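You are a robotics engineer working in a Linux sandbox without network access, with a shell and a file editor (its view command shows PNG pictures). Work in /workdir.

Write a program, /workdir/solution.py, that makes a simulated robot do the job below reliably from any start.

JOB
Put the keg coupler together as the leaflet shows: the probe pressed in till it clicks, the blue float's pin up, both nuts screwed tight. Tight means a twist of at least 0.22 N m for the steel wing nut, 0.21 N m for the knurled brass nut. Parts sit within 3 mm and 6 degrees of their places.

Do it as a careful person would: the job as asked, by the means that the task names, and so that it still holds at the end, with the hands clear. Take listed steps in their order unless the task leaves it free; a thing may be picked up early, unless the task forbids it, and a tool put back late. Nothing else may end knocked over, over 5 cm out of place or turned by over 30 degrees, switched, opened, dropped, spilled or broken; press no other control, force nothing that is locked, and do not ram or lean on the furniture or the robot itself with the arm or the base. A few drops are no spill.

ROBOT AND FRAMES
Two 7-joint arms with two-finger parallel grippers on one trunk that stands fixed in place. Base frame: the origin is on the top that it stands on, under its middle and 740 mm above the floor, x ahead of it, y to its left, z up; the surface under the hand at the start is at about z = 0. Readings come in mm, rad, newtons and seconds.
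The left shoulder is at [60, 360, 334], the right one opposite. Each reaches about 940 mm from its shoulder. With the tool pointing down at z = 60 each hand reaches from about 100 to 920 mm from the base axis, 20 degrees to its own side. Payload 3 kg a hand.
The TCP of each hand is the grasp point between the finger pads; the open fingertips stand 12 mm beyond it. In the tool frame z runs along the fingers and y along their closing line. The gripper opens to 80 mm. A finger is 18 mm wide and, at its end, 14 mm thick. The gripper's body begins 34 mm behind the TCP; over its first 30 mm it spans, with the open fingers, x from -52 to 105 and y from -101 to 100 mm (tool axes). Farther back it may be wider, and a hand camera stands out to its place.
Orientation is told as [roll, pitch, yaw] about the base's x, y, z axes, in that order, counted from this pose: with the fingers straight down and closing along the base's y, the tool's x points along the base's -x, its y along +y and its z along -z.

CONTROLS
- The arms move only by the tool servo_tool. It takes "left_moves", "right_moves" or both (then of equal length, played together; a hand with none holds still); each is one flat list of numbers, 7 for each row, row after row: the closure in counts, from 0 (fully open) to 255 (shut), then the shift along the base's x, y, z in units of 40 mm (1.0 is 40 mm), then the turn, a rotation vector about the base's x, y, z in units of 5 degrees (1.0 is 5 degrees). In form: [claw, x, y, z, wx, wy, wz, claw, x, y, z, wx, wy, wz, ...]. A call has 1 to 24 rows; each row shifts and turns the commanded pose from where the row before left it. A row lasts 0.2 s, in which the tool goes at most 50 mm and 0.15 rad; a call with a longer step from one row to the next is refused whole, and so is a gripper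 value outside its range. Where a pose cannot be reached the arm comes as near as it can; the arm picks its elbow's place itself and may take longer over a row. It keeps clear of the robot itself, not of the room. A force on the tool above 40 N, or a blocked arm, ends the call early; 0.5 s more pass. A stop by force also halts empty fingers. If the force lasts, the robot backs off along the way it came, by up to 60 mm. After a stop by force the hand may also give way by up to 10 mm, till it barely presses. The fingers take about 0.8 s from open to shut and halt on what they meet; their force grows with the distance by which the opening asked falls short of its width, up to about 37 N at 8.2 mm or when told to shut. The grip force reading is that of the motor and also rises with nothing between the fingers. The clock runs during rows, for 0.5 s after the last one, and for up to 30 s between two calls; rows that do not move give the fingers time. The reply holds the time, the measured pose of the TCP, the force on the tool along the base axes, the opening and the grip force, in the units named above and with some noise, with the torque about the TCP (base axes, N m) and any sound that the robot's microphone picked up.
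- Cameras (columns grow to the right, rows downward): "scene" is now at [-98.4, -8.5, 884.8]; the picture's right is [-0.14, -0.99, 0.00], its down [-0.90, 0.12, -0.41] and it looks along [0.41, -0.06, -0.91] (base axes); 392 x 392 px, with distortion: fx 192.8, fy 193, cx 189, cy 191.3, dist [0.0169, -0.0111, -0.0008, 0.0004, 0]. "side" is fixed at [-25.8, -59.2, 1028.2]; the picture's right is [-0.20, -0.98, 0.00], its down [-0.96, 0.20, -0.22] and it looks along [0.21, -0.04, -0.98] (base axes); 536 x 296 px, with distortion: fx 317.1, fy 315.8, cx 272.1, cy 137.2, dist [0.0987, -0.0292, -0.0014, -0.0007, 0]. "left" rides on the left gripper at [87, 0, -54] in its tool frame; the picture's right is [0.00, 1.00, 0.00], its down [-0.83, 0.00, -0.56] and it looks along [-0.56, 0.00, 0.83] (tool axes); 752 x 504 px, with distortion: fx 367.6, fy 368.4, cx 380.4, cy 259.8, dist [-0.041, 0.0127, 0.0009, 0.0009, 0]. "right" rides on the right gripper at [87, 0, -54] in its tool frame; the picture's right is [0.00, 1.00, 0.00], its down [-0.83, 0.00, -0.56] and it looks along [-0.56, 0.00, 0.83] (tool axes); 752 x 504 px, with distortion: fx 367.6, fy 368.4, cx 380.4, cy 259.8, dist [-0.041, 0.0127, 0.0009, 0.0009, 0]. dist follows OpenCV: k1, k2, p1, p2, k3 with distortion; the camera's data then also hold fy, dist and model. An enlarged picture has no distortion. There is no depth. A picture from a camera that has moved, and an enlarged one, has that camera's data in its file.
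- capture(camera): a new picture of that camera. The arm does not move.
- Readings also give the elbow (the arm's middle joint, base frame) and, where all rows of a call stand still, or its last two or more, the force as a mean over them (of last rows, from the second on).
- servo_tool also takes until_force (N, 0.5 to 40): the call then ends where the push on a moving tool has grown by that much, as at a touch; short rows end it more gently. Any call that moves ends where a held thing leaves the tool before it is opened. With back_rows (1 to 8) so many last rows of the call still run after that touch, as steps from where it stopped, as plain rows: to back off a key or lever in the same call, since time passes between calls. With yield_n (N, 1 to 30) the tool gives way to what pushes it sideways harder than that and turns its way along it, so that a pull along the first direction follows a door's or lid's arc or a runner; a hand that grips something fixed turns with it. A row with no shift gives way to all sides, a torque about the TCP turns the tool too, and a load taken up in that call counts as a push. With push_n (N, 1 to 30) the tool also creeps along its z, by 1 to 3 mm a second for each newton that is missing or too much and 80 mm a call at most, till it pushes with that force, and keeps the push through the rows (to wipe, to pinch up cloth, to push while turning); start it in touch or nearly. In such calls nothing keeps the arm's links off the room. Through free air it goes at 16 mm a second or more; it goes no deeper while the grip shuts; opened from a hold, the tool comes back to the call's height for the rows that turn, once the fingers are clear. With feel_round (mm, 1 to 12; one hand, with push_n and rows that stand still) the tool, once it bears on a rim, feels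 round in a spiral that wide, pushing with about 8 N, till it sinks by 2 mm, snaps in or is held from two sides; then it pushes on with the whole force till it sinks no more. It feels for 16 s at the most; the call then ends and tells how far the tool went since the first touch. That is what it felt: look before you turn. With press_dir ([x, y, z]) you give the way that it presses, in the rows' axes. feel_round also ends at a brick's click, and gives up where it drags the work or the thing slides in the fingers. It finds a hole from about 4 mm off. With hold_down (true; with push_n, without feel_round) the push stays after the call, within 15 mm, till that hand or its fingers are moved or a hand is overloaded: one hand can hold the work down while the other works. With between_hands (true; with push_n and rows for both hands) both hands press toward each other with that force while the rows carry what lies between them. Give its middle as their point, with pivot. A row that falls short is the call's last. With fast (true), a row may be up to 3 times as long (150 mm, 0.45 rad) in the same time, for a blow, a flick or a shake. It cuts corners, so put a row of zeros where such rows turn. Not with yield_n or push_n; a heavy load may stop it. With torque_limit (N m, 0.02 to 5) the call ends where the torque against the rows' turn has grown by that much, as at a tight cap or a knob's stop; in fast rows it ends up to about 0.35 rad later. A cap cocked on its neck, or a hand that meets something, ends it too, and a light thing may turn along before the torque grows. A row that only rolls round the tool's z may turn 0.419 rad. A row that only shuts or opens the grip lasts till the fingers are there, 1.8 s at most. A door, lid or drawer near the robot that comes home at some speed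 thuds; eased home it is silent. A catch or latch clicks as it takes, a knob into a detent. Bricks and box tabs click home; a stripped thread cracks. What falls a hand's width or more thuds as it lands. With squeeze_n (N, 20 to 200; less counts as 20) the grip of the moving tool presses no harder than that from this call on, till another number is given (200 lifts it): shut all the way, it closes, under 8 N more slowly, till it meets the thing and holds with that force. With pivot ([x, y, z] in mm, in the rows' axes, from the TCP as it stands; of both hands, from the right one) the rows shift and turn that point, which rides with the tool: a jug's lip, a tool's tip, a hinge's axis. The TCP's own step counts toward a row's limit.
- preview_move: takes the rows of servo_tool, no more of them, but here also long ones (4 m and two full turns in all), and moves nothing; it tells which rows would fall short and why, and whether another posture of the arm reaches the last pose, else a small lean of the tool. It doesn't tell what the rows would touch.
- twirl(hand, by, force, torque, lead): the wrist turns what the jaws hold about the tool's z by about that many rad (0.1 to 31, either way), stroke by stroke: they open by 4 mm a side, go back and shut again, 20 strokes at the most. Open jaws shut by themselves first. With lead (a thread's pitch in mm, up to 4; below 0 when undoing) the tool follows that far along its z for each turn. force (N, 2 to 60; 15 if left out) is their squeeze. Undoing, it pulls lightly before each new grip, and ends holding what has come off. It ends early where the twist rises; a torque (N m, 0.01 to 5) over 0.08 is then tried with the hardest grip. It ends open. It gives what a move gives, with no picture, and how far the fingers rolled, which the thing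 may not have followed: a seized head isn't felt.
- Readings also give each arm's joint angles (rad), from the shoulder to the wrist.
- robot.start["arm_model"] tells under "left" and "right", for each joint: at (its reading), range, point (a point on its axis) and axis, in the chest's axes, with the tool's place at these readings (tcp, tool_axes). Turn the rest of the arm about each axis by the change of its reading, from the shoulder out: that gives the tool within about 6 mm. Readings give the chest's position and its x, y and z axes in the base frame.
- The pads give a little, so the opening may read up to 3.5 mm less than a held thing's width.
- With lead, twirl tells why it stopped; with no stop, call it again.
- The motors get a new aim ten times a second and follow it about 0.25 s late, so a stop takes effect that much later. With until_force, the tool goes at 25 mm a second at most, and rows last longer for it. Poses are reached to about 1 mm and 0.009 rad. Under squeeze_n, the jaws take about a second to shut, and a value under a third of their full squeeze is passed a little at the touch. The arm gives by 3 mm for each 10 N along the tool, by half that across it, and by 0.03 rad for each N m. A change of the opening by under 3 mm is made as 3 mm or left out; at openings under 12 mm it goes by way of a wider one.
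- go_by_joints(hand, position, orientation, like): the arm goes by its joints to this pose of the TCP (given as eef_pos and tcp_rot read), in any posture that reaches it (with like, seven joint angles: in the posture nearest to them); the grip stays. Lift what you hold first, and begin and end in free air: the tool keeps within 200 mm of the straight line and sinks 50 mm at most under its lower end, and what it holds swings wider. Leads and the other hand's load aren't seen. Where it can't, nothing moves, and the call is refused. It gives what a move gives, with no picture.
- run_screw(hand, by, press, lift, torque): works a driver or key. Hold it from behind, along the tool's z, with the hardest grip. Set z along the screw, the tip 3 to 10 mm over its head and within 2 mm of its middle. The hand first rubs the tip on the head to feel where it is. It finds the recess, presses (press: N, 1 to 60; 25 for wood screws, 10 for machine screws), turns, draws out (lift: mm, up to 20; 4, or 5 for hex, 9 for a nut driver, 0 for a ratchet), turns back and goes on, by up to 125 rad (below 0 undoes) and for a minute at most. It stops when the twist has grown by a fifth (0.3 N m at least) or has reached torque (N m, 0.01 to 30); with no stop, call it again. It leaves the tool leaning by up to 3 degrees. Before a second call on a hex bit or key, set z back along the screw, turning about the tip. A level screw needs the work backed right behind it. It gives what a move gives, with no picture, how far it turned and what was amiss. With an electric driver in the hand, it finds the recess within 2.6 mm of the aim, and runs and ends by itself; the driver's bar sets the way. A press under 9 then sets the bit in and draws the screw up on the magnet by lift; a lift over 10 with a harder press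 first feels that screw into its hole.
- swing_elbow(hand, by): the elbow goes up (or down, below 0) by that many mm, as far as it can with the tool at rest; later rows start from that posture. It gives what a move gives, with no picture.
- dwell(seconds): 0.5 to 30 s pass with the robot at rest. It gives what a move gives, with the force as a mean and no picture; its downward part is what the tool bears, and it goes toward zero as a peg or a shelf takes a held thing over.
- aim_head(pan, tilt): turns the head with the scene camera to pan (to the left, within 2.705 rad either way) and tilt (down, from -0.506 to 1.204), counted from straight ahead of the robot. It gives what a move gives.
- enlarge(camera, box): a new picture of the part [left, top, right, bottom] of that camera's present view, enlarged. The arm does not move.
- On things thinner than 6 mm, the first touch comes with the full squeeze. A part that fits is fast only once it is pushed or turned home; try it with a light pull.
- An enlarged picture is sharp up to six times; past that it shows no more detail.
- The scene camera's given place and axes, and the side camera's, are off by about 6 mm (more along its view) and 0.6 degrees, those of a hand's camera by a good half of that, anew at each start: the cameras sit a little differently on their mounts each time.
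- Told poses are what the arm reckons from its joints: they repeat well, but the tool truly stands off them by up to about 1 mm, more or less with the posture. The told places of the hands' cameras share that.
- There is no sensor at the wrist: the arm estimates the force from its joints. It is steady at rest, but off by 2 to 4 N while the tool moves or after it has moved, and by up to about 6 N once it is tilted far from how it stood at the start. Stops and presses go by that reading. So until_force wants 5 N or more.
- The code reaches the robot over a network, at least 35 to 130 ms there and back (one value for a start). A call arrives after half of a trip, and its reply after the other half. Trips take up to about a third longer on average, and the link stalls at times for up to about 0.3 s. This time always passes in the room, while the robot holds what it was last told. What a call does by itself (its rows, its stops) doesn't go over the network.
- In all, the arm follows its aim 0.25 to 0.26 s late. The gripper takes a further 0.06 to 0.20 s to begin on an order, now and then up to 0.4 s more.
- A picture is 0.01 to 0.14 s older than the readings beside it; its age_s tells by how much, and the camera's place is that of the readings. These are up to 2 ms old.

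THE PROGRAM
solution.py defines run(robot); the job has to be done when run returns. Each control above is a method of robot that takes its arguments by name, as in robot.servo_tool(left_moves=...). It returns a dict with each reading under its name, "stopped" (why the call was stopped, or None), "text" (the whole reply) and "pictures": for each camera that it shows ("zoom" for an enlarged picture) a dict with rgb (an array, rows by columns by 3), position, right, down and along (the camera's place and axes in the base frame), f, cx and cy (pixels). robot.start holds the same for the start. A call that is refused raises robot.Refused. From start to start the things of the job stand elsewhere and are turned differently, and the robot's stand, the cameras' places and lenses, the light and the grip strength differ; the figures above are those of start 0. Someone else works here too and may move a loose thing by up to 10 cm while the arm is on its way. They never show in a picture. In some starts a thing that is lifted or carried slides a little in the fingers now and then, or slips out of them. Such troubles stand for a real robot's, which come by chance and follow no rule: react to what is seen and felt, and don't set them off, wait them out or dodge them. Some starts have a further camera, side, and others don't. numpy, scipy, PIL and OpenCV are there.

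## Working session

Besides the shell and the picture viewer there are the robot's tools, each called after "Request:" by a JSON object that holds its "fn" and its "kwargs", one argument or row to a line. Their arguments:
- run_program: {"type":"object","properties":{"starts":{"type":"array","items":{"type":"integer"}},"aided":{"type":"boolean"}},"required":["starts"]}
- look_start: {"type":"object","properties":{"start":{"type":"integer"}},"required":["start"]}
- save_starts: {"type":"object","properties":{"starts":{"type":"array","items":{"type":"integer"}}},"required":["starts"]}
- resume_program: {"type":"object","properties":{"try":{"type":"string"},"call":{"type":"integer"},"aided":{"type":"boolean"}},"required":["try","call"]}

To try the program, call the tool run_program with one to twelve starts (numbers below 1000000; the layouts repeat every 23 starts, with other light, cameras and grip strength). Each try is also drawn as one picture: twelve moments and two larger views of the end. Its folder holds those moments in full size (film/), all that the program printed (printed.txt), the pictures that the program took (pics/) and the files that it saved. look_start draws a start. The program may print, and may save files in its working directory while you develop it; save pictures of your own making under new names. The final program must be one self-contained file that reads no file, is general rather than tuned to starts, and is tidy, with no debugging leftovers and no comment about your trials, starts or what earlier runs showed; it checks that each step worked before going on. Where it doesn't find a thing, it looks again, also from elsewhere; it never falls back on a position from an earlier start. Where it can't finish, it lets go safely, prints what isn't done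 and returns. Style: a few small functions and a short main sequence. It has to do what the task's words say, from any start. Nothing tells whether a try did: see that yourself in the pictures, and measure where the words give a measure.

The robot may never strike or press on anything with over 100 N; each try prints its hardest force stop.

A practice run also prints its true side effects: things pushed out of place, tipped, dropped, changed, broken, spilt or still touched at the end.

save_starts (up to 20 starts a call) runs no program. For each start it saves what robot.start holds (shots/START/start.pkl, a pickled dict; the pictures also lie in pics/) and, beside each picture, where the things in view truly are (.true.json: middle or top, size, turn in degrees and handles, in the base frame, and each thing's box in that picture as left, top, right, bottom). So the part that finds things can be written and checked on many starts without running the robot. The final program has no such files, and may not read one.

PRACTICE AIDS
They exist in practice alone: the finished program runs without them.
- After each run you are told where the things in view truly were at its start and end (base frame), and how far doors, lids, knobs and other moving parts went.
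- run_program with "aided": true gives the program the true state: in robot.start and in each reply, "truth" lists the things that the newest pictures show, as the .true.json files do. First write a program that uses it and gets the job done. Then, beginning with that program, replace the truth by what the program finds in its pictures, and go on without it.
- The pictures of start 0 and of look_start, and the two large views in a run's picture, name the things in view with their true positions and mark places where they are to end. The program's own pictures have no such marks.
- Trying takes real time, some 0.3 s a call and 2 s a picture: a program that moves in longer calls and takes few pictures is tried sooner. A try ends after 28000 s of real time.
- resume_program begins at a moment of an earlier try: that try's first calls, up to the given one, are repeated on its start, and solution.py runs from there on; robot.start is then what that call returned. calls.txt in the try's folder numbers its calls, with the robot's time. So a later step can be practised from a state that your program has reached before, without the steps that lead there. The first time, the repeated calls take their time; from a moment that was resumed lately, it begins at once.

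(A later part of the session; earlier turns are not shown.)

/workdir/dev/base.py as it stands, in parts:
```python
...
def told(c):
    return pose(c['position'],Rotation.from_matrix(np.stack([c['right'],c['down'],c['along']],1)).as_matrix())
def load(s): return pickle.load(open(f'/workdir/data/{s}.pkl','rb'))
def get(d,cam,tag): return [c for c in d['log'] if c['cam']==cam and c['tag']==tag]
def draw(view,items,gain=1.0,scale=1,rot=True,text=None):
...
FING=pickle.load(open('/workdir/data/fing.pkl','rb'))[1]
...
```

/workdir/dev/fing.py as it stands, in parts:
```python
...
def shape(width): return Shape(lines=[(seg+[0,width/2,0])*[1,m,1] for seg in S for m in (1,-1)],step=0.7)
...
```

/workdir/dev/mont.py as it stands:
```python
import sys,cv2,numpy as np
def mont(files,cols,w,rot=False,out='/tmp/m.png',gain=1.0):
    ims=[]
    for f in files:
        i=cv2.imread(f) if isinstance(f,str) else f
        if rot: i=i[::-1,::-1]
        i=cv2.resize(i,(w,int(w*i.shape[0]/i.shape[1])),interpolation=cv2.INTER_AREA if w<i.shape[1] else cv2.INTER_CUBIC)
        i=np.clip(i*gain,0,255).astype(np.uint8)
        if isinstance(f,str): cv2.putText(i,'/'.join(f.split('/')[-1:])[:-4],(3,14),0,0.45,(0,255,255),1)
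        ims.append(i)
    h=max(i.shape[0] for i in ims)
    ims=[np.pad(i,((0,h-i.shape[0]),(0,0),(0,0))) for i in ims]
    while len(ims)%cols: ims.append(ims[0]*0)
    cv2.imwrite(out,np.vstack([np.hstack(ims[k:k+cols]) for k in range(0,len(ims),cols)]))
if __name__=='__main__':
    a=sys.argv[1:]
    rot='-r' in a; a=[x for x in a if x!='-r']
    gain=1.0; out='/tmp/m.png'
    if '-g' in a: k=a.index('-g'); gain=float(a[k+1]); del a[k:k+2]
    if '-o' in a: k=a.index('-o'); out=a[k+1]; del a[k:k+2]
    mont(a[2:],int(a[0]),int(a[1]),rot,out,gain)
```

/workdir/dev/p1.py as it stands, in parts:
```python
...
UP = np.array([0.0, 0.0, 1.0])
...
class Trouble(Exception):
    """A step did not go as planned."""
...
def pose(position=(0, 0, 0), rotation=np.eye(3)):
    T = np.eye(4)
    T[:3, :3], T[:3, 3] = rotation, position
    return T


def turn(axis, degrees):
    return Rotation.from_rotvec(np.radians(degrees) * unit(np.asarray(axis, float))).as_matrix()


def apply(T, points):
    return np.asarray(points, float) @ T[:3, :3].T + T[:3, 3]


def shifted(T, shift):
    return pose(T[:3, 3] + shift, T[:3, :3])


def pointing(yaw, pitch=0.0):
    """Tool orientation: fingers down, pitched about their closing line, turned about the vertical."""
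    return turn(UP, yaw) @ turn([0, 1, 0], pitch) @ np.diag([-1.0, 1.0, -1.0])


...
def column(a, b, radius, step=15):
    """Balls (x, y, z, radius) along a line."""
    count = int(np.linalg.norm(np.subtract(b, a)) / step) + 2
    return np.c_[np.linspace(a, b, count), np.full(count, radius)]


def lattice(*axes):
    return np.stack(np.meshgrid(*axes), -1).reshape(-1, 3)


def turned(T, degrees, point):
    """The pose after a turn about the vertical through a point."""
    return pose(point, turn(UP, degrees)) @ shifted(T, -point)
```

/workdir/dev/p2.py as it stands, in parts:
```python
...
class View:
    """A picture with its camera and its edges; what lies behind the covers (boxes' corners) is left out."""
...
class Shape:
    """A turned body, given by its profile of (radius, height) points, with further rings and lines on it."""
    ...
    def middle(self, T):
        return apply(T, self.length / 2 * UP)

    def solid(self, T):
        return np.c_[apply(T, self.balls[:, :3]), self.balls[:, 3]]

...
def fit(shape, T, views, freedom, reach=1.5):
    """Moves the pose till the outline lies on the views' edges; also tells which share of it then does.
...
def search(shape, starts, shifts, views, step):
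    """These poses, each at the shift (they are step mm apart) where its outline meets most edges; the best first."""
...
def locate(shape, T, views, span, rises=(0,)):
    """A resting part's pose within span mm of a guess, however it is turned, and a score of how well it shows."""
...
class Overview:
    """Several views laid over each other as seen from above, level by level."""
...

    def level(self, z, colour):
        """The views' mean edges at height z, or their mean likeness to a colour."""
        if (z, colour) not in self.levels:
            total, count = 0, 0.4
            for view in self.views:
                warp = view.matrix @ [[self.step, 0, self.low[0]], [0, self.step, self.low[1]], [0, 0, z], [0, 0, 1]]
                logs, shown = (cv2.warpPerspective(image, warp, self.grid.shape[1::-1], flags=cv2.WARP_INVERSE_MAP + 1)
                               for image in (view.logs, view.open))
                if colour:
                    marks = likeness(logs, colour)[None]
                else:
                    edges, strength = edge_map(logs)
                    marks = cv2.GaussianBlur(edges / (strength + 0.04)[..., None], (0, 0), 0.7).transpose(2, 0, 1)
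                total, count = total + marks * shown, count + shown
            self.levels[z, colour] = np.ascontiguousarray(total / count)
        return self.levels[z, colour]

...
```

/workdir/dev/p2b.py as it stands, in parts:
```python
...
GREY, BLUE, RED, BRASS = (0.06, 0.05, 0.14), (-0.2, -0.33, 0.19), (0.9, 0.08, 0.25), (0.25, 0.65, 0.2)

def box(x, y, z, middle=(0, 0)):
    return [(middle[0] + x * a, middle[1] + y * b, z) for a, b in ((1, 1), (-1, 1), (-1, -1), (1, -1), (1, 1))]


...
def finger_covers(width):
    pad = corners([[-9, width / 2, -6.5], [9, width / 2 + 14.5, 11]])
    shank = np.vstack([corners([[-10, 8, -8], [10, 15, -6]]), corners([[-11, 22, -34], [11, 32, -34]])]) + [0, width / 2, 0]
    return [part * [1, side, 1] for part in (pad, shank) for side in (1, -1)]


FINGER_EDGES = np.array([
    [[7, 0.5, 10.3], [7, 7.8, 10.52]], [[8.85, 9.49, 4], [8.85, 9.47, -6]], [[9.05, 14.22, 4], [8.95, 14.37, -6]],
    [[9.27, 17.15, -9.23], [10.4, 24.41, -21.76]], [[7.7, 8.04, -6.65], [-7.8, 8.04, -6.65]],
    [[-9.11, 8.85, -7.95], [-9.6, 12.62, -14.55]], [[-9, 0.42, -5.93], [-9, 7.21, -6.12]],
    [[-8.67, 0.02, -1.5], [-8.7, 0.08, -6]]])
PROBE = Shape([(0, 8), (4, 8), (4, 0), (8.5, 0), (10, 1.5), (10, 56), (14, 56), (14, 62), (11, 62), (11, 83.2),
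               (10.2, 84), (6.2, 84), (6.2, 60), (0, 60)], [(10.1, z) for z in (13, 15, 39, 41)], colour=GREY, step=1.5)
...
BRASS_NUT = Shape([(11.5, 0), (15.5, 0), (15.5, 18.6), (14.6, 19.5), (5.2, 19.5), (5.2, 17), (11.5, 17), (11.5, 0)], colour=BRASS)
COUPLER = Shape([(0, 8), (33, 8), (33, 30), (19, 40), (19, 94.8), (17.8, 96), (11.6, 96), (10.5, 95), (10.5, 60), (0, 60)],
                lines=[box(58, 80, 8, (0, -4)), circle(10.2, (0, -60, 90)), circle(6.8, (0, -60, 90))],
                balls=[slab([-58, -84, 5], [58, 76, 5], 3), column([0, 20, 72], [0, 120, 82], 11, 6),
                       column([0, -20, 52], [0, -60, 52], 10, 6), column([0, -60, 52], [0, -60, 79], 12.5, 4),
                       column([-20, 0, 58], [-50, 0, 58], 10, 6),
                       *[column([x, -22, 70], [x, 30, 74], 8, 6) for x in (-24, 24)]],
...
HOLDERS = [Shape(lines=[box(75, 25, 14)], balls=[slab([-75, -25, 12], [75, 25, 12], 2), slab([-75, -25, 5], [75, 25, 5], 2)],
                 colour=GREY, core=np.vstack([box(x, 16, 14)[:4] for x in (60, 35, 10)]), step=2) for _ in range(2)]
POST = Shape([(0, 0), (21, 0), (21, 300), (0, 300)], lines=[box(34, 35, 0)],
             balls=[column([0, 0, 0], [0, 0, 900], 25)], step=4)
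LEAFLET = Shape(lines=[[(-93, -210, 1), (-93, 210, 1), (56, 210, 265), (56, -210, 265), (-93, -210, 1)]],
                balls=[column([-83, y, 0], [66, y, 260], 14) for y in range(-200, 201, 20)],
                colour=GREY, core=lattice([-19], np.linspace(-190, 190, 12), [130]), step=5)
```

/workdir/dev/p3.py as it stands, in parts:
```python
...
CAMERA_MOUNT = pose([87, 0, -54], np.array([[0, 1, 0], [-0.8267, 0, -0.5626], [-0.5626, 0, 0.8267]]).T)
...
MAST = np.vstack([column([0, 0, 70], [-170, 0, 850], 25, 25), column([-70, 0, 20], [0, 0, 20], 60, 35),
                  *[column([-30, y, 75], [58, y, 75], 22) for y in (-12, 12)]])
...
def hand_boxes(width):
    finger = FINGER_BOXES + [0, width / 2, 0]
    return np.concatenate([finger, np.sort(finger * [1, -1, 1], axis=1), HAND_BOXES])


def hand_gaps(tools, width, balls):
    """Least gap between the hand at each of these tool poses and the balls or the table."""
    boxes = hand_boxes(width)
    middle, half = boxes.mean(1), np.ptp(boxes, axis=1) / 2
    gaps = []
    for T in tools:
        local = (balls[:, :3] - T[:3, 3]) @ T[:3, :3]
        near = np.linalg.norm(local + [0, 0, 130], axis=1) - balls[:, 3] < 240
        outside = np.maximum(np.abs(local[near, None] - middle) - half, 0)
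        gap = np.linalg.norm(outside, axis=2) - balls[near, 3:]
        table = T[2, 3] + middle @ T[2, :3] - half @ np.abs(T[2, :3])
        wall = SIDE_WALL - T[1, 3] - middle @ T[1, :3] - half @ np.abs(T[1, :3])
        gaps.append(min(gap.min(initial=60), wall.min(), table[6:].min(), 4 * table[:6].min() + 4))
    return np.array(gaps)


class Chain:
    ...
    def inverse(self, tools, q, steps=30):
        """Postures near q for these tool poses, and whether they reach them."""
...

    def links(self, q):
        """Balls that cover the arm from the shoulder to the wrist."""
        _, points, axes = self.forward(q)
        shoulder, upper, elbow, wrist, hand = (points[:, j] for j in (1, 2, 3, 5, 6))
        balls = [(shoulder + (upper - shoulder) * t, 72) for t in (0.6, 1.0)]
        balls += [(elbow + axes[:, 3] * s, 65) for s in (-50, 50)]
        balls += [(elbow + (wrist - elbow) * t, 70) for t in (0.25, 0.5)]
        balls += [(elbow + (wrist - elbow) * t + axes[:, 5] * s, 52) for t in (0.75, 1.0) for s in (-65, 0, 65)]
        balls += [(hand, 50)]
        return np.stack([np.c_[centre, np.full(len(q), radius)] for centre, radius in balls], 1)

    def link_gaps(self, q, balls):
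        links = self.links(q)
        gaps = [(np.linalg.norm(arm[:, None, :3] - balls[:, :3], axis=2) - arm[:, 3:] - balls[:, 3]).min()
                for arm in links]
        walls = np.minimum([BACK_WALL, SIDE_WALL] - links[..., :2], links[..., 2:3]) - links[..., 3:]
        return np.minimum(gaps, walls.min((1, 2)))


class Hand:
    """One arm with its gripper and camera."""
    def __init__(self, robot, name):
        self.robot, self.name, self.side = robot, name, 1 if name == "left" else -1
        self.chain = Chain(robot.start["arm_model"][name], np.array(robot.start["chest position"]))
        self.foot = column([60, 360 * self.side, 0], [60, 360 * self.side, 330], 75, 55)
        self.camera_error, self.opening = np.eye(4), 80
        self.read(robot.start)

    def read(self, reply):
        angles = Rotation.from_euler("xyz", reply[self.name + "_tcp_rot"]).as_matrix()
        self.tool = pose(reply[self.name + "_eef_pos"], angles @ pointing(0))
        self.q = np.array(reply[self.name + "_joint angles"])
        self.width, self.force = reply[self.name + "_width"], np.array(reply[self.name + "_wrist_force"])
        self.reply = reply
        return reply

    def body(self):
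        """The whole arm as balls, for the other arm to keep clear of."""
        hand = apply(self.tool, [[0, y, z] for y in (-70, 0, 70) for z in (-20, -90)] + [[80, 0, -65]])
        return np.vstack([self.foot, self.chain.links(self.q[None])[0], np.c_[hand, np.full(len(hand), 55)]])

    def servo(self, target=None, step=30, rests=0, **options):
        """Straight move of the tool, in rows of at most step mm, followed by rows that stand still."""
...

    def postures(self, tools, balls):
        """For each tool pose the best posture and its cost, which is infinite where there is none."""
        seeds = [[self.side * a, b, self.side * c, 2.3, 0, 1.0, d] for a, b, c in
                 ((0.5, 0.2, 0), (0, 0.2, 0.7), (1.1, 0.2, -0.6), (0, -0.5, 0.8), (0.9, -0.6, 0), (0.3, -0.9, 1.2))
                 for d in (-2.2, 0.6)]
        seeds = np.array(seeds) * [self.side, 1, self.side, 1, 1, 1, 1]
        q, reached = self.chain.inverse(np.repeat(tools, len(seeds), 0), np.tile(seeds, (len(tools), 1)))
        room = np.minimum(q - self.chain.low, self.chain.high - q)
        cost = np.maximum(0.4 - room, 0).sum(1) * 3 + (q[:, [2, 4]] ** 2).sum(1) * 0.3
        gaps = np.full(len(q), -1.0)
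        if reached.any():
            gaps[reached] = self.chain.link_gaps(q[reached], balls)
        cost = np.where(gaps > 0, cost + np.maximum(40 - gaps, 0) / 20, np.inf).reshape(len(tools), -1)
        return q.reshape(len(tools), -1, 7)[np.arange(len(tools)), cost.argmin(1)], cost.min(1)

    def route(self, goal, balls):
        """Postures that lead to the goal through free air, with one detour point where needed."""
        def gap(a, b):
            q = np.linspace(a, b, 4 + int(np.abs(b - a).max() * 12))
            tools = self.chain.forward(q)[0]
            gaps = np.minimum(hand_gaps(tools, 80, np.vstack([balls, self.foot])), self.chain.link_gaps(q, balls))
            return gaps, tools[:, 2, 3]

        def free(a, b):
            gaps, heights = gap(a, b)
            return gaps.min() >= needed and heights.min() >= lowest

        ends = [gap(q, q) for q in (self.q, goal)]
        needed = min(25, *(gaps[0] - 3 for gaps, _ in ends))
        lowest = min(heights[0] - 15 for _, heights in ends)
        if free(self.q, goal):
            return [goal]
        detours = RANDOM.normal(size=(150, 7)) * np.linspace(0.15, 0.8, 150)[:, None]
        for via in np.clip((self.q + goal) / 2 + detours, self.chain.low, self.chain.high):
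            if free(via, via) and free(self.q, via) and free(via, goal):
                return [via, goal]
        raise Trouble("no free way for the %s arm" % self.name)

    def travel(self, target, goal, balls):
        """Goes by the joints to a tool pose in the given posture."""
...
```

```bash
cd /workdir/dev; python3 - <<'E'
p=open('p3.py').read()
p=p.replace('''def hand_gaps(tools, width, balls):
    """Least gap between the hand at each of these tool poses and the balls or the table."""
    boxes = hand_boxes(width)
    middle''','''def hand_gaps(tools, boxes, balls):
    """Least gap between the hand's boxes at each of these tool poses and the balls, the table or the wall."""
    middle''')
p=p.replace('''        self.camera_error, self.opening = np.eye(4), 80
''','''        self.mount, self.opening, self.load = CAMERA_MOUNT, 80, np.zeros((0, 2, 3))
''')
p=p.replace("hand_gaps(tools, 80, np.vstack([balls, self.foot]))","hand_gaps(tools, boxes, np.vstack([balls, self.foot]))")
p=p.replace('''        ends = [gap(q, q) for q in (self.q, goal)]
''','''        boxes = np.concatenate([hand_boxes(self.width), self.load])
        ends = [gap(q, q) for q in (self.q, goal)]
''')
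p=p.replace('''    def postures(self, tools, balls):''','''    def open(self, width):
        self.opening = width
        self.servo(rests=2)

    def picture(self, box=None):
        if box is None:
            return self.robot.capture(camera=self.name)["pictures"][self.name]
        return self.robot.enlarge(camera=self.name, box=[int(v) for v in box])["pictures"]["zoom"]

    def look(self, point=None, radius=0):
        """A view from the hand: the whole picture, or an enlarged one of a ball round a point."""
        camera, box, lens = self.tool @ self.mount, None, self.robot.start["pictures"][self.name]
        if point is not None:
            x, y, z = apply(np.linalg.inv(camera), point) / lens["f"]
            half = np.clip(radius / z / lens["f"] * 1.1, 42, 250) * np.array([1.5, 1])
            centre = np.clip([lens["cx"] + lens["f"] * x / z, lens["cy"] + lens["f"] * y / z], half, [752, 504] - half)
            box = [*centre - half, *centre + half]
        return View(self.picture(box), camera, [apply(self.tool, cover) for cover in finger_covers(self.width)])

    def calibrate(self):
        """Finds how the camera really sits on the hand, from the edges of the open fingers."""
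        views = [View(self.picture(box), CAMERA_MOUNT) for box in ([20, 336, 271, 504], [490, 336, 741, 504])]
        finger = FINGER_EDGES + [0, self.width / 2, 0]
        fingers, across = Shape(lines=[*finger, *finger * [1, -1, 1]], step=0.7), np.arange(-8, 8.1, 0.5)
        starts = [pose(CAMERA_MOUNT[:3, 2] * along) for along in np.arange(-9, 9.1, 1.5)]
        starts = search(fingers, starts, lattice(across, across, [0]) @ CAMERA_MOUNT[:3, :3].T, views, 0.5)
        T, share = max((fit(fingers, T, views, np.diag([3, 3, 3, 0.005, 0.005, 0.005])) for T in starts[:3]),
                       key=lambda found: found[1])
        self.mount = np.linalg.inv(T) @ CAMERA_MOUNT
        return share > 0.6

    def postures(self, tools, balls):''')
p=p.replace('''            x, y, z = apply(np.linalg.inv(camera), point) / lens["f"]
            half = np.clip(radius / z / lens["f"] * 1.1, 42, 250) * np.array([1.5, 1])
            centre = np.clip([lens["cx"] + lens["f"] * x / z, lens["cy"] + lens["f"] * y / z], half, [752, 504] - half)
''','''            x, y, z = apply(np.linalg.inv(camera), point)
            half = np.clip(1.1 * lens["f"] * radius / z, 42, 250) * np.array([1.5, 1])
            centre = np.clip([lens["cx"] + lens["f"] * x / z, lens["cy"] + lens["f"] * y / z], half, [752, 504] - half)
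''')
open('p3.py','w').write(p)
E
cat > /tmp/e.py <<'E'
exec(open('/workdir/dev/base.py').read())
class H: pass
for s in range(23):
    d=load(s)
    for cam in ('left','right'):
        h=H(); pics=[get(d,cam,'fl')[0],get(d,cam,'fr')[0]]; h.width=pics[0]['width']; h.picture=lambda b: pics.pop(0)
        t=time.time(); ok=Hand.calibrate(h)
        D=np.linalg.inv(np.linalg.inv(FING[s,cam])@CAMERA_MOUNT)@h.mount
        if not ok or np.abs(D[:3,3]).max()>0.1 or s==0: print(s,cam,ok,D[:3,3],Rotation.from_matrix(D[:3,:3]).as_rotvec(degrees=True),round(time.time()-t,1))
E
OMP_NUM_THREADS=1 python3 /tmp/e.py; python3 -c "
import pickle;d=pickle.load(open('/workdir/shots/0/start.pkl','rb'));print(d.keys());print({k:(v if k!='rgb' else 0) for k,v in d['pictures']['left'].items()})"
```

```text
0 left True [ 0.27 -0.   -0.  ] [ 0.   -0.11  0.06] 0.3
0 right True [-0.2   0.01  0.01] [ 0.01  0.08 -0.04] 0.3
1 left True [-0.19  0.   -0.01] [ 0.01  0.08 -0.04] 0.3
1 right True [-0.5   0.06 -0.04] [ 0.04  0.19 -0.11] 0.3
2 left True [ 0.35 -0.08  0.04] [-0.05 -0.14  0.08] 0.3
2 right True [-0.23 -0.    0.01] [-0.    0.09 -0.05] 0.3
3 left True [-0.27 -0.05  0.  ] [-0.03  0.11 -0.05] 0.3
4 left True [ 0.17  0.01 -0.01] [ 0.01 -0.07  0.04] 0.3
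5 left True [-0.15 -0.04  0.01] [-0.02  0.06 -0.02] 0.3
5 right True [-0.22  0.02 -0.01] [ 0.01  0.09 -0.04] 0.3
6 right True [0.26 0.02 0.  ] [ 0.01 -0.11  0.04] 0.3
7 left True [ 0.2   0.03 -0.01] [ 0.02 -0.08  0.04] 0.3
7 right True [-0.41  0.    0.02] [ 0.    0.17 -0.08] 0.3
8 left True [0.34 0.   0.03] [-0.01 -0.14  0.07] 0.3
9 right True [-0.19 -0.02  0.03] [-0.02  0.08 -0.04] 0.3
10 left True [-0.46 -0.02  0.02] [-0.01  0.19 -0.09] 0.3
11 left True [-0.2  -0.03  0.02] [-0.02  0.08 -0.03] 0.4
11 right True [-0.22  0.02 -0.02] [ 0.02  0.09 -0.05] 0.3
12 left True [ 0.36  0.12 -0.06] [ 0.07 -0.14  0.06] 0.3
12 right True [-0.12  0.03 -0.01] [ 0.02  0.05 -0.03] 0.3
13 left True [-0.11 -0.02  0.  ] [-0.01  0.05 -0.01] 0.3
13 right True [-0.42  0.01 -0.01] [ 0.01  0.17 -0.09] 0.3
14 left True [-0.14  0.03 -0.01] [ 0.01  0.06 -0.02] 0.3
14 right True [-0.17  0.   -0.  ] [ 0.01  0.07 -0.03] 0.3
15 right True [ 0.14  0.04 -0.01] [ 0.03 -0.06  0.02] 0.3
16 right True [-0.15  0.04 -0.01] [ 0.03  0.06 -0.03] 0.3
17 left True [-0.32  0.04 -0.01] [ 0.02  0.13 -0.05] 0.3
18 left True [ 0.14 -0.01  0.  ] [-0.01 -0.05  0.03] 0.3
18 right True [0.23 0.03 0.01] [ 0.01 -0.1   0.04] 0.3
19 left True [ 0.12 -0.    0.01] [-0.   -0.05  0.03] 0.3
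19 right True [ 0.27  0.06 -0.01] [ 0.03 -0.11  0.04] 0.3
20 left True [-0.2  -0.03  0.04] [-0.03  0.09 -0.04] 0.3
20 right True [-0.26  0.03  0.01] [ 0.02  0.1  -0.05] 0.3
21 left True [-0.32 -0.02  0.02] [-0.01  0.14 -0.06] 0.3
21 right True [0.17 0.   0.  ] [-0.   -0.08  0.03] 0.3
22 left True [-0.15  0.   -0.02] [ 0.01  0.07 -0.02] 0.3
22 right True [-0.16  0.01  0.  ] [ 0.01  0.06 -0.03] 0.3
dict_keys(['stopped', 'text', 'time_s', 'left_eef_pos', 'left_tcp_rot', 'left_wrist_force', 'left_moment', 'left_width', 'left_grip_force', 'left_joint angles', 'left_elbow', 'right_eef_pos', 'right_tcp_rot', 'right_wrist_force', 'right_moment', 'right_width', 'right_grip_force', 'right_joint angles', 'right_elbow', 'chest position', 'chest axes', 'head pan, tilt', 'pictures', 'arm_model'])
{'position': array([391.9,  77.7, 360.6]), 'right': array([-8.e-04,  1.e+00, -0.e+00]), 'down': array([8.267e-01, 6.000e-04, 5.625e-01]), 'along': array([ 5.625e-01,  4.000e-04, -8.267e-01]), 'f': 367.6, 'cx': 380.4, 'cy': 259.8, 'fy': 368.4, 'dist': array([-0.041 ,  0.0127,  0.0009,  0.0009,  0.    ]), 'model': 'radial', 'age_s': 0.049, 'rgb': 0}
```

```bash
cd /workdir/dev; python3 - <<'E'
p=open('p2b.py').read()
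p=p.replace('''def box(x, y''','''class Part(Shape):
    """A part to be fitted. It rests at one of its tilts, or upright in a holder with its foot at the socket height.

    It is held at a point of its axis (hold: the point's height, how far past the TCP it comes, and the width there).
    """

    def __init__(self, name, profile, hold, tilts, leans=(0, 45, -45), socket=None, **looks):
        super().__init__(profile, **looks)
        self.name, self.tilts, self.socket = name, tilts, socket
        height, depth, self.width = hold
        self.grips = [pose(depth * UP, turn([0, 1, 0], 180 - lean)) @ pose(-height * UP) for lean in leans]

    def resting(self, tilt):
        """Poses on the table at this tilt, with the middle over the origin."""
        r, z = self.profile.T
        T = pose(rotation=turn([0, 1, 0], tilt))
        T = shifted(T, -self.middle(T) * [1, 1, 0] - (z * T[2, 2] - r * T[0, 2]).min() * UP)
        count = 1 if self.round and tilt % 180 == 0 else 12 + int(self.length / 2.5)
        return [turned(T, yaw, 0 * UP) for yaw in np.arange(count) * 360 / count]


def box(x, y''')
a=p.index('PROBE = '); b=p.index('COUPLER = ')
p=p[:a]+'''PROBE = Part("steel probe", [(0, 8), (4, 8), (4, 0), (8.5, 0), (10, 1.5), (10, 56), (14, 56), (14, 62), (11, 62), (11, 83.2),
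                             (10.2, 84), (6.2, 84), (6.2, 60), (0, 60)],
             hold=(73, 3, 22.6), tilts=(86, 0), leans=(0, 45, -45, 90, -90),
             rings=[(10.1, z) for z in (13, 15, 39, 41)], colour=GREY, step=1.5)
FLOAT = Part("blue float", [(0, 0), (4.2, 0), (5.6, 1.5), (5.6, 20), (3.2, 23), (3.2, 26), (0, 26)],
             hold=(16, 6, 11.2), tilts=(0, 90), colour=BLUE)
SEAL = Part("black seal", [(4.5, 0), (9.2, 0), (9.2, 5), (4.5, 5), (4.5, 0)],
            hold=(2.5, 10.5, 18.4), tilts=(0,), leans=(0,), socket=25, colour=GREY)
STEEL_TAIL = Part("steel hose tail", [(3, 0), (4, 0), (4, 3.5), (9.8, 3.5), (9.8, 6.5), (4.4, 6.5), (4.4, 23), (5, 23),
                                      (4.6, 30), (5, 30), (4.6, 37), (5, 37), (4.1, 44), (3, 44), (3, 0)],
                  hold=(30, 3, 10), tilts=(98, 180), socket=21, colour=GREY)
WING_NUT = Part("steel wing nut", [(11.5, 0), (15, 0), (15, 16.7), (14.2, 17.5), (5.6, 17.5), (5.6, 15), (11.5, 15), (11.5, 0)],
                hold=(12, 7, 30), tilts=(0, 180), leans=(0,),
                lines=[[(16 * a, 2.2 * b, 17), (22 * a, 2.2 * b, 20), (27 * a, 2.2 * b, 20), (28.5 * a, 2.2 * b, 17.5)]
                       for a in (1, -1) for b in (1, -1)],
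                balls=[column([-26, 0, z], [26, 0, z], 2.5, 4) for z in (7, 12, 17.5)], colour=GREY)
VALVE = Part("red valve", [(0, 0), (2.6, 0), (5.8, 7.5), (5.8, 15), (9.5, 15), (9.5, 20), (4.7, 20), (4.5, 15.5), (0, 15.5)],
             hold=(17.5, 9.5, 19), tilts=(0, 180, 65), colour=RED)
BRASS_TAIL = Part("brass hose tail", [(2.6, 0), (4, 0), (4, 3.5), (9.8, 3.5), (9.8, 6.5), (4, 6.5), (4, 16.5), (4.6, 16.5),
                                      (4.2, 23.5), (4.6, 23.5), (4.2, 30.5), (4.6, 30.5), (3.7, 37.5), (2.6, 37.5), (2.6, 0)],
                  hold=(25, 3, 9.2), tilts=(100, 180), socket=21, colour=BRASS)
BRASS_NUT = Part("knurled brass nut", [(11.5, 0), (15.5, 0), (15.5, 18.6), (14.6, 19.5), (5.2, 19.5), (5.2, 17), (11.5, 17), (11.5, 0)],
                 hold=(13, 6, 31), tilts=(0, 180, 90), leans=(0,), colour=BRASS)
PARTS = [PROBE, FLOAT, SEAL, STEEL_TAIL, WING_NUT, VALVE, BRASS_TAIL, BRASS_NUT]
BORE = Shape([(0, 86), (19, 86), (19, 94.8), (17.8, 96), (11.6, 96), (10.5, 95), (10.5, 87), (0, 87)])
PORT = Shape([(0, 63), (12.6, 63), (12.6, 70), (11, 70), (11, 89), (10.2, 90), (7.4, 90), (6.3, 89), (6.3, 70), (0, 70)])
'''+p[b:]
open('p2b.py','w').write(p)
E
cat > p4.py <<'E'


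# ---------------------------------------------------------------- the bench

SPINS = [pose(rotation=turn(UP, degrees)) for degrees in range(0, 360, 15)]


def aimed(point, distance, rotation):
    """The tool pose from which the camera looks at a point."""
    camera = pose(rotation=rotation) @ CAMERA_MOUNT
    return pose(point - camera[:3, 2] * distance - camera[:3, 3], rotation)


class Bench:
    """Both hands, and where the things are."""

    def __init__(self, robot):
        self.robot, self.hands = robot, [Hand(robot, "left"), Hand(robot, "right")]
        self.places, self.fitted = {}, []

    def other(self, hand):
        return self.hands[hand is self.hands[0]]

    def things(self, *without):
        return np.vstack([MAST, *(shape.solid(T) for shape, T in self.places.items() if shape not in without)])

    def plan(self, hand, ways, boxes, balls, costs=0):
        """The best of these ways (rows of tool poses, the first one in free air): its cost, index and first posture."""
        ways, balls = np.array(ways), np.vstack([balls, self.other(hand).foot])
        gaps = np.array([hand_gaps(way, boxes, np.vstack([balls, hand.foot])).min() for way in ways])
        costs = costs + np.maximum(12 - gaps, 0) / 3 + np.maximum(3 - gaps, 0)
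        usable = np.flatnonzero(gaps > 0.3)
        if not len(usable):
            return np.inf, 0, None
        first, strain = hand.postures(ways[usable, 0], balls)
        for tools in ways[usable, 1:].transpose(1, 0, 2, 3):
            q, reached = hand.chain.inverse(tools, first, 12)
            strain = np.where(reached & (hand.chain.link_gaps(q, balls) > 0), strain + hand.chain.strain(q) / 3, np.inf)
        costs = costs[usable] + strain
        return costs.min(), usable[costs.argmin()], first[costs.argmin()]

    def go(self, hand, target, posture=None):
        balls = np.vstack([self.things(), self.other(hand).body()])
        if posture is None:
            (posture,), (cost,) = hand.postures(target[None], balls)
            if cost == np.inf:
                raise Trouble("the %s arm has no posture for a pose" % hand.name)
        hand.travel(target, posture, balls)

    def park(self, hand):
        self.go(hand, pose([260, 360 * hand.side, 460], pointing(-45 * hand.side)))

    def prepare(self):
        for hand in self.hands:
            x, y, z = hand.tool[:3, 3]
            if x > 500 and y * hand.side > 50:
                hand.servo(shifted(hand.tool, [0, 70 * hand.side, max(0, 340 - z)]))
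            hand.servo(pose([330, hand.tool[1, 3], 370], pointing(0)), step=45)

    def survey(self):
        """Looks over the table with both hands and finds all things that are not fitted yet."""
        for hand in self.hands:
            self.go(hand, pose([330, 170 * hand.side, 370], pointing(0)))
        pictures = [(hand, hand.tool, hand.picture()) for hand in self.hands]
        for hand in self.hands:
            self.go(hand, aimed([260, 150 * hand.side, 0], 420, pointing(0, 34)))
            if hand.mount is CAMERA_MOUNT:
                hand.calibrate()
        views = [View(picture, tool @ hand.mount, [apply(tool, cover) for cover in finger_covers(80)])
                 for hand, tool, picture in pictures] + [hand.look() for hand in self.hands]
        self.find_fixtures(Overview(views, (-20, -430), (760, 400), 2.5))
        overview = Overview(views, (-20, -430), (620, 400))
        for part in PARTS:
            if part not in self.fitted:
                self.find_part(part, overview)

    def find_fixtures(self, overview):
        def best(shape, yaws, free=True):
            guesses = overview.guesses(shape, [pose(rotation=turn(UP, yaw)) for yaw in yaws], 5, free)
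            fits = [fit(shape, T, overview.views, np.diag([5, 5, 0.5, 0, 0, 0.1]), 4) for T in guesses]
            return max(fits, key=lambda found: found[1])[0]

        self.places[LEAFLET] = best(LEAFLET, np.arange(-24, 25, 1.5))
        if COUPLER not in self.places:
            self.places[COUPLER] = best(COUPLER, range(0, 360, 4))
            self.places[POST] = best(POST, [0], overview.outside(self.places[LEAFLET], 999, 215))
        self.places[HOLDERS[0]] = best(HOLDERS[0], range(0, 180, 4))
        self.places[HOLDERS[1]] = best(HOLDERS[1], range(0, 180, 4), overview.outside(self.places[HOLDERS[0]], 95, 45))

    def guesses(self, part, overview):
        """Groups of poses at which a part may be, the likeliest group first."""
        places = self.places
        if part.socket:
            yield [places[holder] @ pose([x, 0, part.socket]) for holder in HOLDERS for x in (-50, 0, 50)]
        free = overview.outside(places[LEAFLET], 105, 215) & overview.outside(places[POST], 42, 42)
        free &= overview.outside(places[COUPLER], *((40, 125) if part.colour is GREY else (30, 30)))
        for holder in HOLDERS:
            free &= overview.outside(places[holder], 78, 28)
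        for tilt in part.tilts:
            yield overview.guesses(part, part.resting(tilt), 3, free)
        rest = part.resting(part.tilts[0])[0]
        yield [places[COUPLER] @ shifted(rest, p) for p in lattice([-60, -30, 30, 60], np.arange(-75, 76, 30), [0])]

    def find_part(self, part, overview):
        self.places.pop(part, None)
        span = 6 + part.length / 7
        for guesses in self.guesses(part, overview):
            found = [locate(part, T, overview.views, span, (0, 6)) for T in guesses]
            for T, rough in sorted(found, key=lambda found: -found[1])[:2]:
                views = [hand.look(part.middle(T), part.length / 2 + part.radius + span) for hand in self.hands]
                T, score = locate(part, T, views, span / 2)
                self.note("find", part, T, rough, score)
                if score > 0.4:
                    self.places[part] = T
                    return
E
python3 - <<'E'
p=open('p3.py').read()
p=p.replace('''    def links(self, q):''','''    def strain(self, q):
        """A cost for postures near the joints' limits, or with a straight wrist or twisted arm."""
        room = np.minimum(q - self.low, self.high - q)
        return (np.maximum(0.4 - room, 0).sum(1) + np.maximum(0.4 - np.abs(q[:, 5]), 0)) * 3 + (q[:, [2, 4]] ** 2).sum(1) * 0.3

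    def links(self, q):''')
p=p.replace('''        room = np.minimum(q - self.chain.low, self.chain.high - q)
        cost = np.maximum(0.4 - room, 0).sum(1) * 3 + (q[:, [2, 4]] ** 2).sum(1) * 0.3
''','')
p=p.replace("cost = np.where(gaps > 0, cost + np.maximum","cost = np.where(gaps > 0, self.chain.strain(q) + np.maximum")
open('p3.py','w').write(p)
p=open('p2.py').read()
p=p.replace('''    def level(self, z, colour):''','''    def outside(self, T, x, y):
        return (np.abs(apply(np.linalg.inv(T), self.grid))[..., :2] > [x, y]).any(-1)

    def level(self, z, colour):''')
open('p2.py','w').write(p)
E
cat > x_log.py <<'E'


import pickle,time,os
np.set_printoptions(precision=2,suppress=True,linewidth=200)
LOG=[]
_picture=Hand.picture
def picture(self,box=None):
    c=_picture(self,box)
    LOG.append(dict(c,cam=self.name,box=box,tool=self.tool.copy(),width=self.width,mount=self.mount.copy()))
    return c
Hand.picture=picture
def note(self,*a):
    f=lambda v: v.name if isinstance(v,Part) else (f'{v[:3,3].round(2)}{v[:3,2].round(3)}' if isinstance(v,np.ndarray) and v.shape==(4,4) else (round(float(v),2) if isinstance(v,(float,np.floating)) else v))
    s=' '.join(str(f(v)) for v in a)
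    open('notes.txt','a').write('[%d] %s\n'%(len(LOG),s))
    NOTES.append((len(LOG),[v.name if isinstance(v,Part) else v for v in a]))
NOTES=[]
Bench.note=note
NAMES={v:k for k,v in list(globals().items()) if isinstance(v,Shape)}; NAMES.update({HOLDERS[0]:'H0',HOLDERS[1]:'H1'})
def dump(b):
    pickle.dump(dict(log=LOG,notes=NOTES,places={NAMES[k]:v for k,v in b.places.items()},mounts=[h.mount for h in b.hands],truth=b.robot.start.get('truth')),open('log.pkl','wb'))
E
cat > x1.py <<'E'
def run(robot):
    b=Bench(robot); t=time.time()
    try:
        b.prepare()
        r=robot.capture(camera='left'); print(list(r.keys()))
        print(os.getcwd(),os.path.exists('/workdir/dev/p1.py'))
        b.survey()
    finally: dump(b)
    print(time.time()-t)
E
cat > mk <<'E'
#!/bin/sh
cd /workdir/dev; cat p1.py p2.py p2b.py p3.py p4.py "$@" > /workdir/solution.py; python3 -m pyflakes /workdir/solution.py 2>/dev/null; python3 -m py_compile /workdir/solution.py
E
chmod +x mk; ./mk x_log.py x1.py
```

```text
(no output)
```

Request:
{"fn": "run_program", "kwargs": {
  "starts": [5],
  "aided": true
}}

```text
start 5: the program ran to its end; ended at 44 s after 32 calls; force stops 0; side effects: none; picture: runs/011_start5/film.png
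truly, at the start (base frame, mm): blue check float middle [313.0, 250.0, 13.0], turned -28.0 degrees; black seal middle [216.0, 144.0, 28.0], turned 81.0 degrees; steel hose tail middle [314.0, -280.0, 43.0], turned 99.0 degrees; red gas valve middle [178.0, -29.0, 10.0], turned 103.0 degrees; brass hose tail middle [322.0, -329.0, 39.0], turned 99.0 degrees; steel probe middle [200.0, 46.0, 13.0], turned -145.0 degrees; steel wing nut middle [476.0, 119.0, 10.0], turned 5.0 degrees; knurled brass nut middle [450.0, -256.0, 10.0], turned 63.0 degrees; leaflet middle [612.0, -263.0, 133.0], turned -92.0 degrees; beer parts holder middle [224.0, 193.0, 16.0], turned -99.0 degrees; gas parts holder middle [314.0, -280.0, 17.0], turned -81.0 degrees; black linen tray middle [440.0, -660.0, 18.0], turned -90.0 degrees
truly, at the end (base frame, mm): blue check float middle [313.0, 250.0, 13.0], turned -28.0 degrees; black seal middle [216.0, 144.0, 28.0], turned 81.0 degrees; steel hose tail middle [314.0, -280.0, 43.0], turned 99.0 degrees; red gas valve middle [178.0, -29.0, 10.0], turned 103.0 degrees; brass hose tail middle [322.0, -329.0, 39.0], turned 99.0 degrees; steel probe middle [200.0, 46.0, 13.0], turned -145.0 degrees; steel wing nut middle [476.0, 119.0, 10.0], turned 5.0 degrees; knurled brass nut middle [450.0, -256.0, 10.0], turned 63.0 degrees; beer parts holder middle [224.0, 193.0, 16.0], turned -99.0 degrees; gas parts holder middle [314.0, -280.0, 17.0], turned -81.0 degrees; leaflet middle [612.0, -263.0, 133.0], turned -92.0 degrees
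['stopped', 'text', 'taken', 'truth', 'pictures']
/workdir/runs/011_start5 True
65.0671055316925
```

```bash
cd /workdir; cat runs/011_start5/notes.txt; tail -5 runs/011_start5/calls.txt; python3 -c "
import json;print(open('/workdir/runs/011_start5/pics/'+sorted(__import__('os').listdir('/workdir/runs/011_start5/pics'))[-2]).read())"
```

```text
[10] find steel probe [167.84  73.59  11.18][ 0.75 -0.65  0.07] 0.48 0.56
[12] find blue float [311.87 249.08   3.8 ][-0. -0.  1.] 0.55 0.43
[14] find black seal [216.01 144.5   26.22][0.07 0.04 1.  ] 0.72 0.5
[16] find steel hose tail [ 314.73 -279.42   18.95][ 0. -0.  1.] 0.55 0.65
[18] find steel wing nut [476.64 119.38   0.43][-0.03 -0.    1.  ] 0.58 0.57
[20] find red valve [178.22 -28.14   0.68][-0.02 -0.01  1.  ] 0.69 0.7
[22] find brass hose tail [ 322.93 -329.26   18.6 ][-0.    0.01  1.  ] 0.59 0.61
[24] find knurled brass nut [ 449.08 -254.49    0.99][ 0.02 -0.02  1.  ] 0.62 0.46
28 42.2 s enlarge
29 43.0 s enlarge
30 43.1 s enlarge
31 44.2 s enlarge
32 44.4 s enlarge
{"position": [259.1, -150.1, 420.2], "right": [0.0048, 1.0, 0.0012], "down": [1.0, -0.0048, 0.0058], "along": [0.0058, 0.0012, -1.0], "f": 2129.7, "cx": 944.0, "cy": -721.1, "age_s": 0.054}
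```

```bash
cd /workdir; cat > /tmp/e.py <<'E'
exec(open('/workdir/dev/base.py').read())
d=pickle.load(open('/workdir/runs/011_start5/log.pkl','rb'))
for c in d['log'][:14]:
    M=np.linalg.inv(c['tool'])@told(c); D=np.linalg.inv(CAMERA_MOUNT)@M
    print(c['cam'],M[:3,3],Rotation.from_matrix(D[:3,:3]).as_rotvec(degrees=True),c['age_s'])
for s in range(0,20,4):
    st=pickle.load(open(f'/workdir/shots/{s}/start.pkl','rb'))
    for n in ('left','right'):
        T=pose(st[n+'_eef_pos'],Rotation.from_euler('xyz',st[n+'_tcp_rot']).as_matrix()@pointing(0))
        M=np.linalg.inv(T)@told(st['pictures'][n]); D=np.linalg.inv(CAMERA_MOUNT)@M
        print(s,n,M[:3,3],Rotation.from_matrix(D[:3,:3]).as_rotvec(degrees=True))
def V(c): return View(c,c['tool']@c['mount'],[apply(c['tool'],k) for k in finger_covers(c['width'])])
ims=[]
for n,a in d['notes']:
    sh=[p for p in PARTS if p.name==a[1]][0]
    for c in d['log'][n-2:n]: 
        v=V(c); T,sc=locate(sh,a[2],[v],4); print(a[1],T[:3,3],round(sc,2))
        ims.append(draw(v,[(sh,a[2]),(sh,T)],1.2))
mont(ims,4,490)
E
OMP_NUM_THREADS=1 python3 /tmp/e.py
```

```text
left [ 86.5   -0.23 -53.3 ] [-0.03 -0.02  0.04] 0.037
right [ 86.21  -0.59 -54.13] [-0.08  0.01  0.05] 0.042
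left [ 86.33  -0.01 -53.51] [ 0.03 -0.05  0.03] 0.054
left [ 86.27  -0.01 -53.43] [ 0.04 -0.05  0.01] 0.055
right [ 86.67   0.03 -54.87] [ 0.   -0.03  0.06] 0.042
right [ 86.67  -0.07 -54.87] [ 0.01 -0.02  0.09] 0.033
left [ 86.27   0.09 -53.43] [ 0.01 -0.05  0.  ] 0.027
right [ 86.75  -0.07 -54.82] [-0.01 -0.03  0.1 ] 0.029
left [ 86.27   0.09 -53.43] [ 0.   -0.05  0.  ] 0.043
right [ 86.75  -0.07 -54.82] [-0.01 -0.03  0.1 ] 0.055
left [ 86.27   0.09 -53.43] [ 0.   -0.05  0.  ] 0.023
right [ 86.75  -0.07 -54.82] [-0.01 -0.03  0.1 ] 0.026
left [ 86.27   0.09 -53.43] [ 0.   -0.05  0.  ] 0.026
right [ 86.7   -0.07 -54.74] [-0.01 -0.03  0.1 ] 0.053
0 left [ 86.9  -0.1 -53.2] [ 0.    0.02 -0.04]
0 right [ 87.    -0.11 -54.8 ] [-0.01  0.05 -0.05]
4 left [ 86.8    0.11 -53.3 ] [-0.02  0.02 -0.15]
4 right [ 86.7   0.5 -54.5] [-0.01  0.04 -0.14]
8 left [ 86.6   -0.03 -53.3 ] [ 0.12 -0.03 -0.07]
8 right [ 86.1    0.19 -54.6 ] [ 0.13 -0.01 -0.14]
12 left [ 86.6   0.  -53.3] [-0.03 -0.   -0.03]
12 right [ 86.3  -0.4 -54.7] [ 0.02 -0.02  0.02]
16 left [ 86.5    0.37 -53.3 ] [-0.02 -0.07 -0.03]
16 right [ 86.7   0.5 -54.4] [ 0.05 -0.02 -0.03]
steel probe [168.07  73.73  10.78] 0.6
steel probe [167.68  73.52  11.45] 0.59
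blue float [312.5  250.2    4.23] 0.51
blue float [311.93 249.47   3.35] 0.5
black seal [215.79 144.49  23.82] 0.65
black seal [215.67 145.12  25.48] 0.45
steel hose tail [ 314.13 -281.21   19.07] 0.0
steel hose tail [ 314.55 -279.01   20.35] 0.73
steel wing nut [476.58 119.38   0.53] 0.57
steel wing nut [471.91 123.7    0.38] 0.0
red valve [178.13 -28.11   0.52] 0.69
red valve [177.81 -28.13   0.28] 0.73
brass hose tail [ 318.93 -333.26   18.6 ] 0.0
brass hose tail [ 322.94 -329.28   18.54] 0.61
knurled brass nut [ 450.17 -257.02   -1.49] 0.63
knurled brass nut [ 450.72 -255.41   -1.38] 0.63
```

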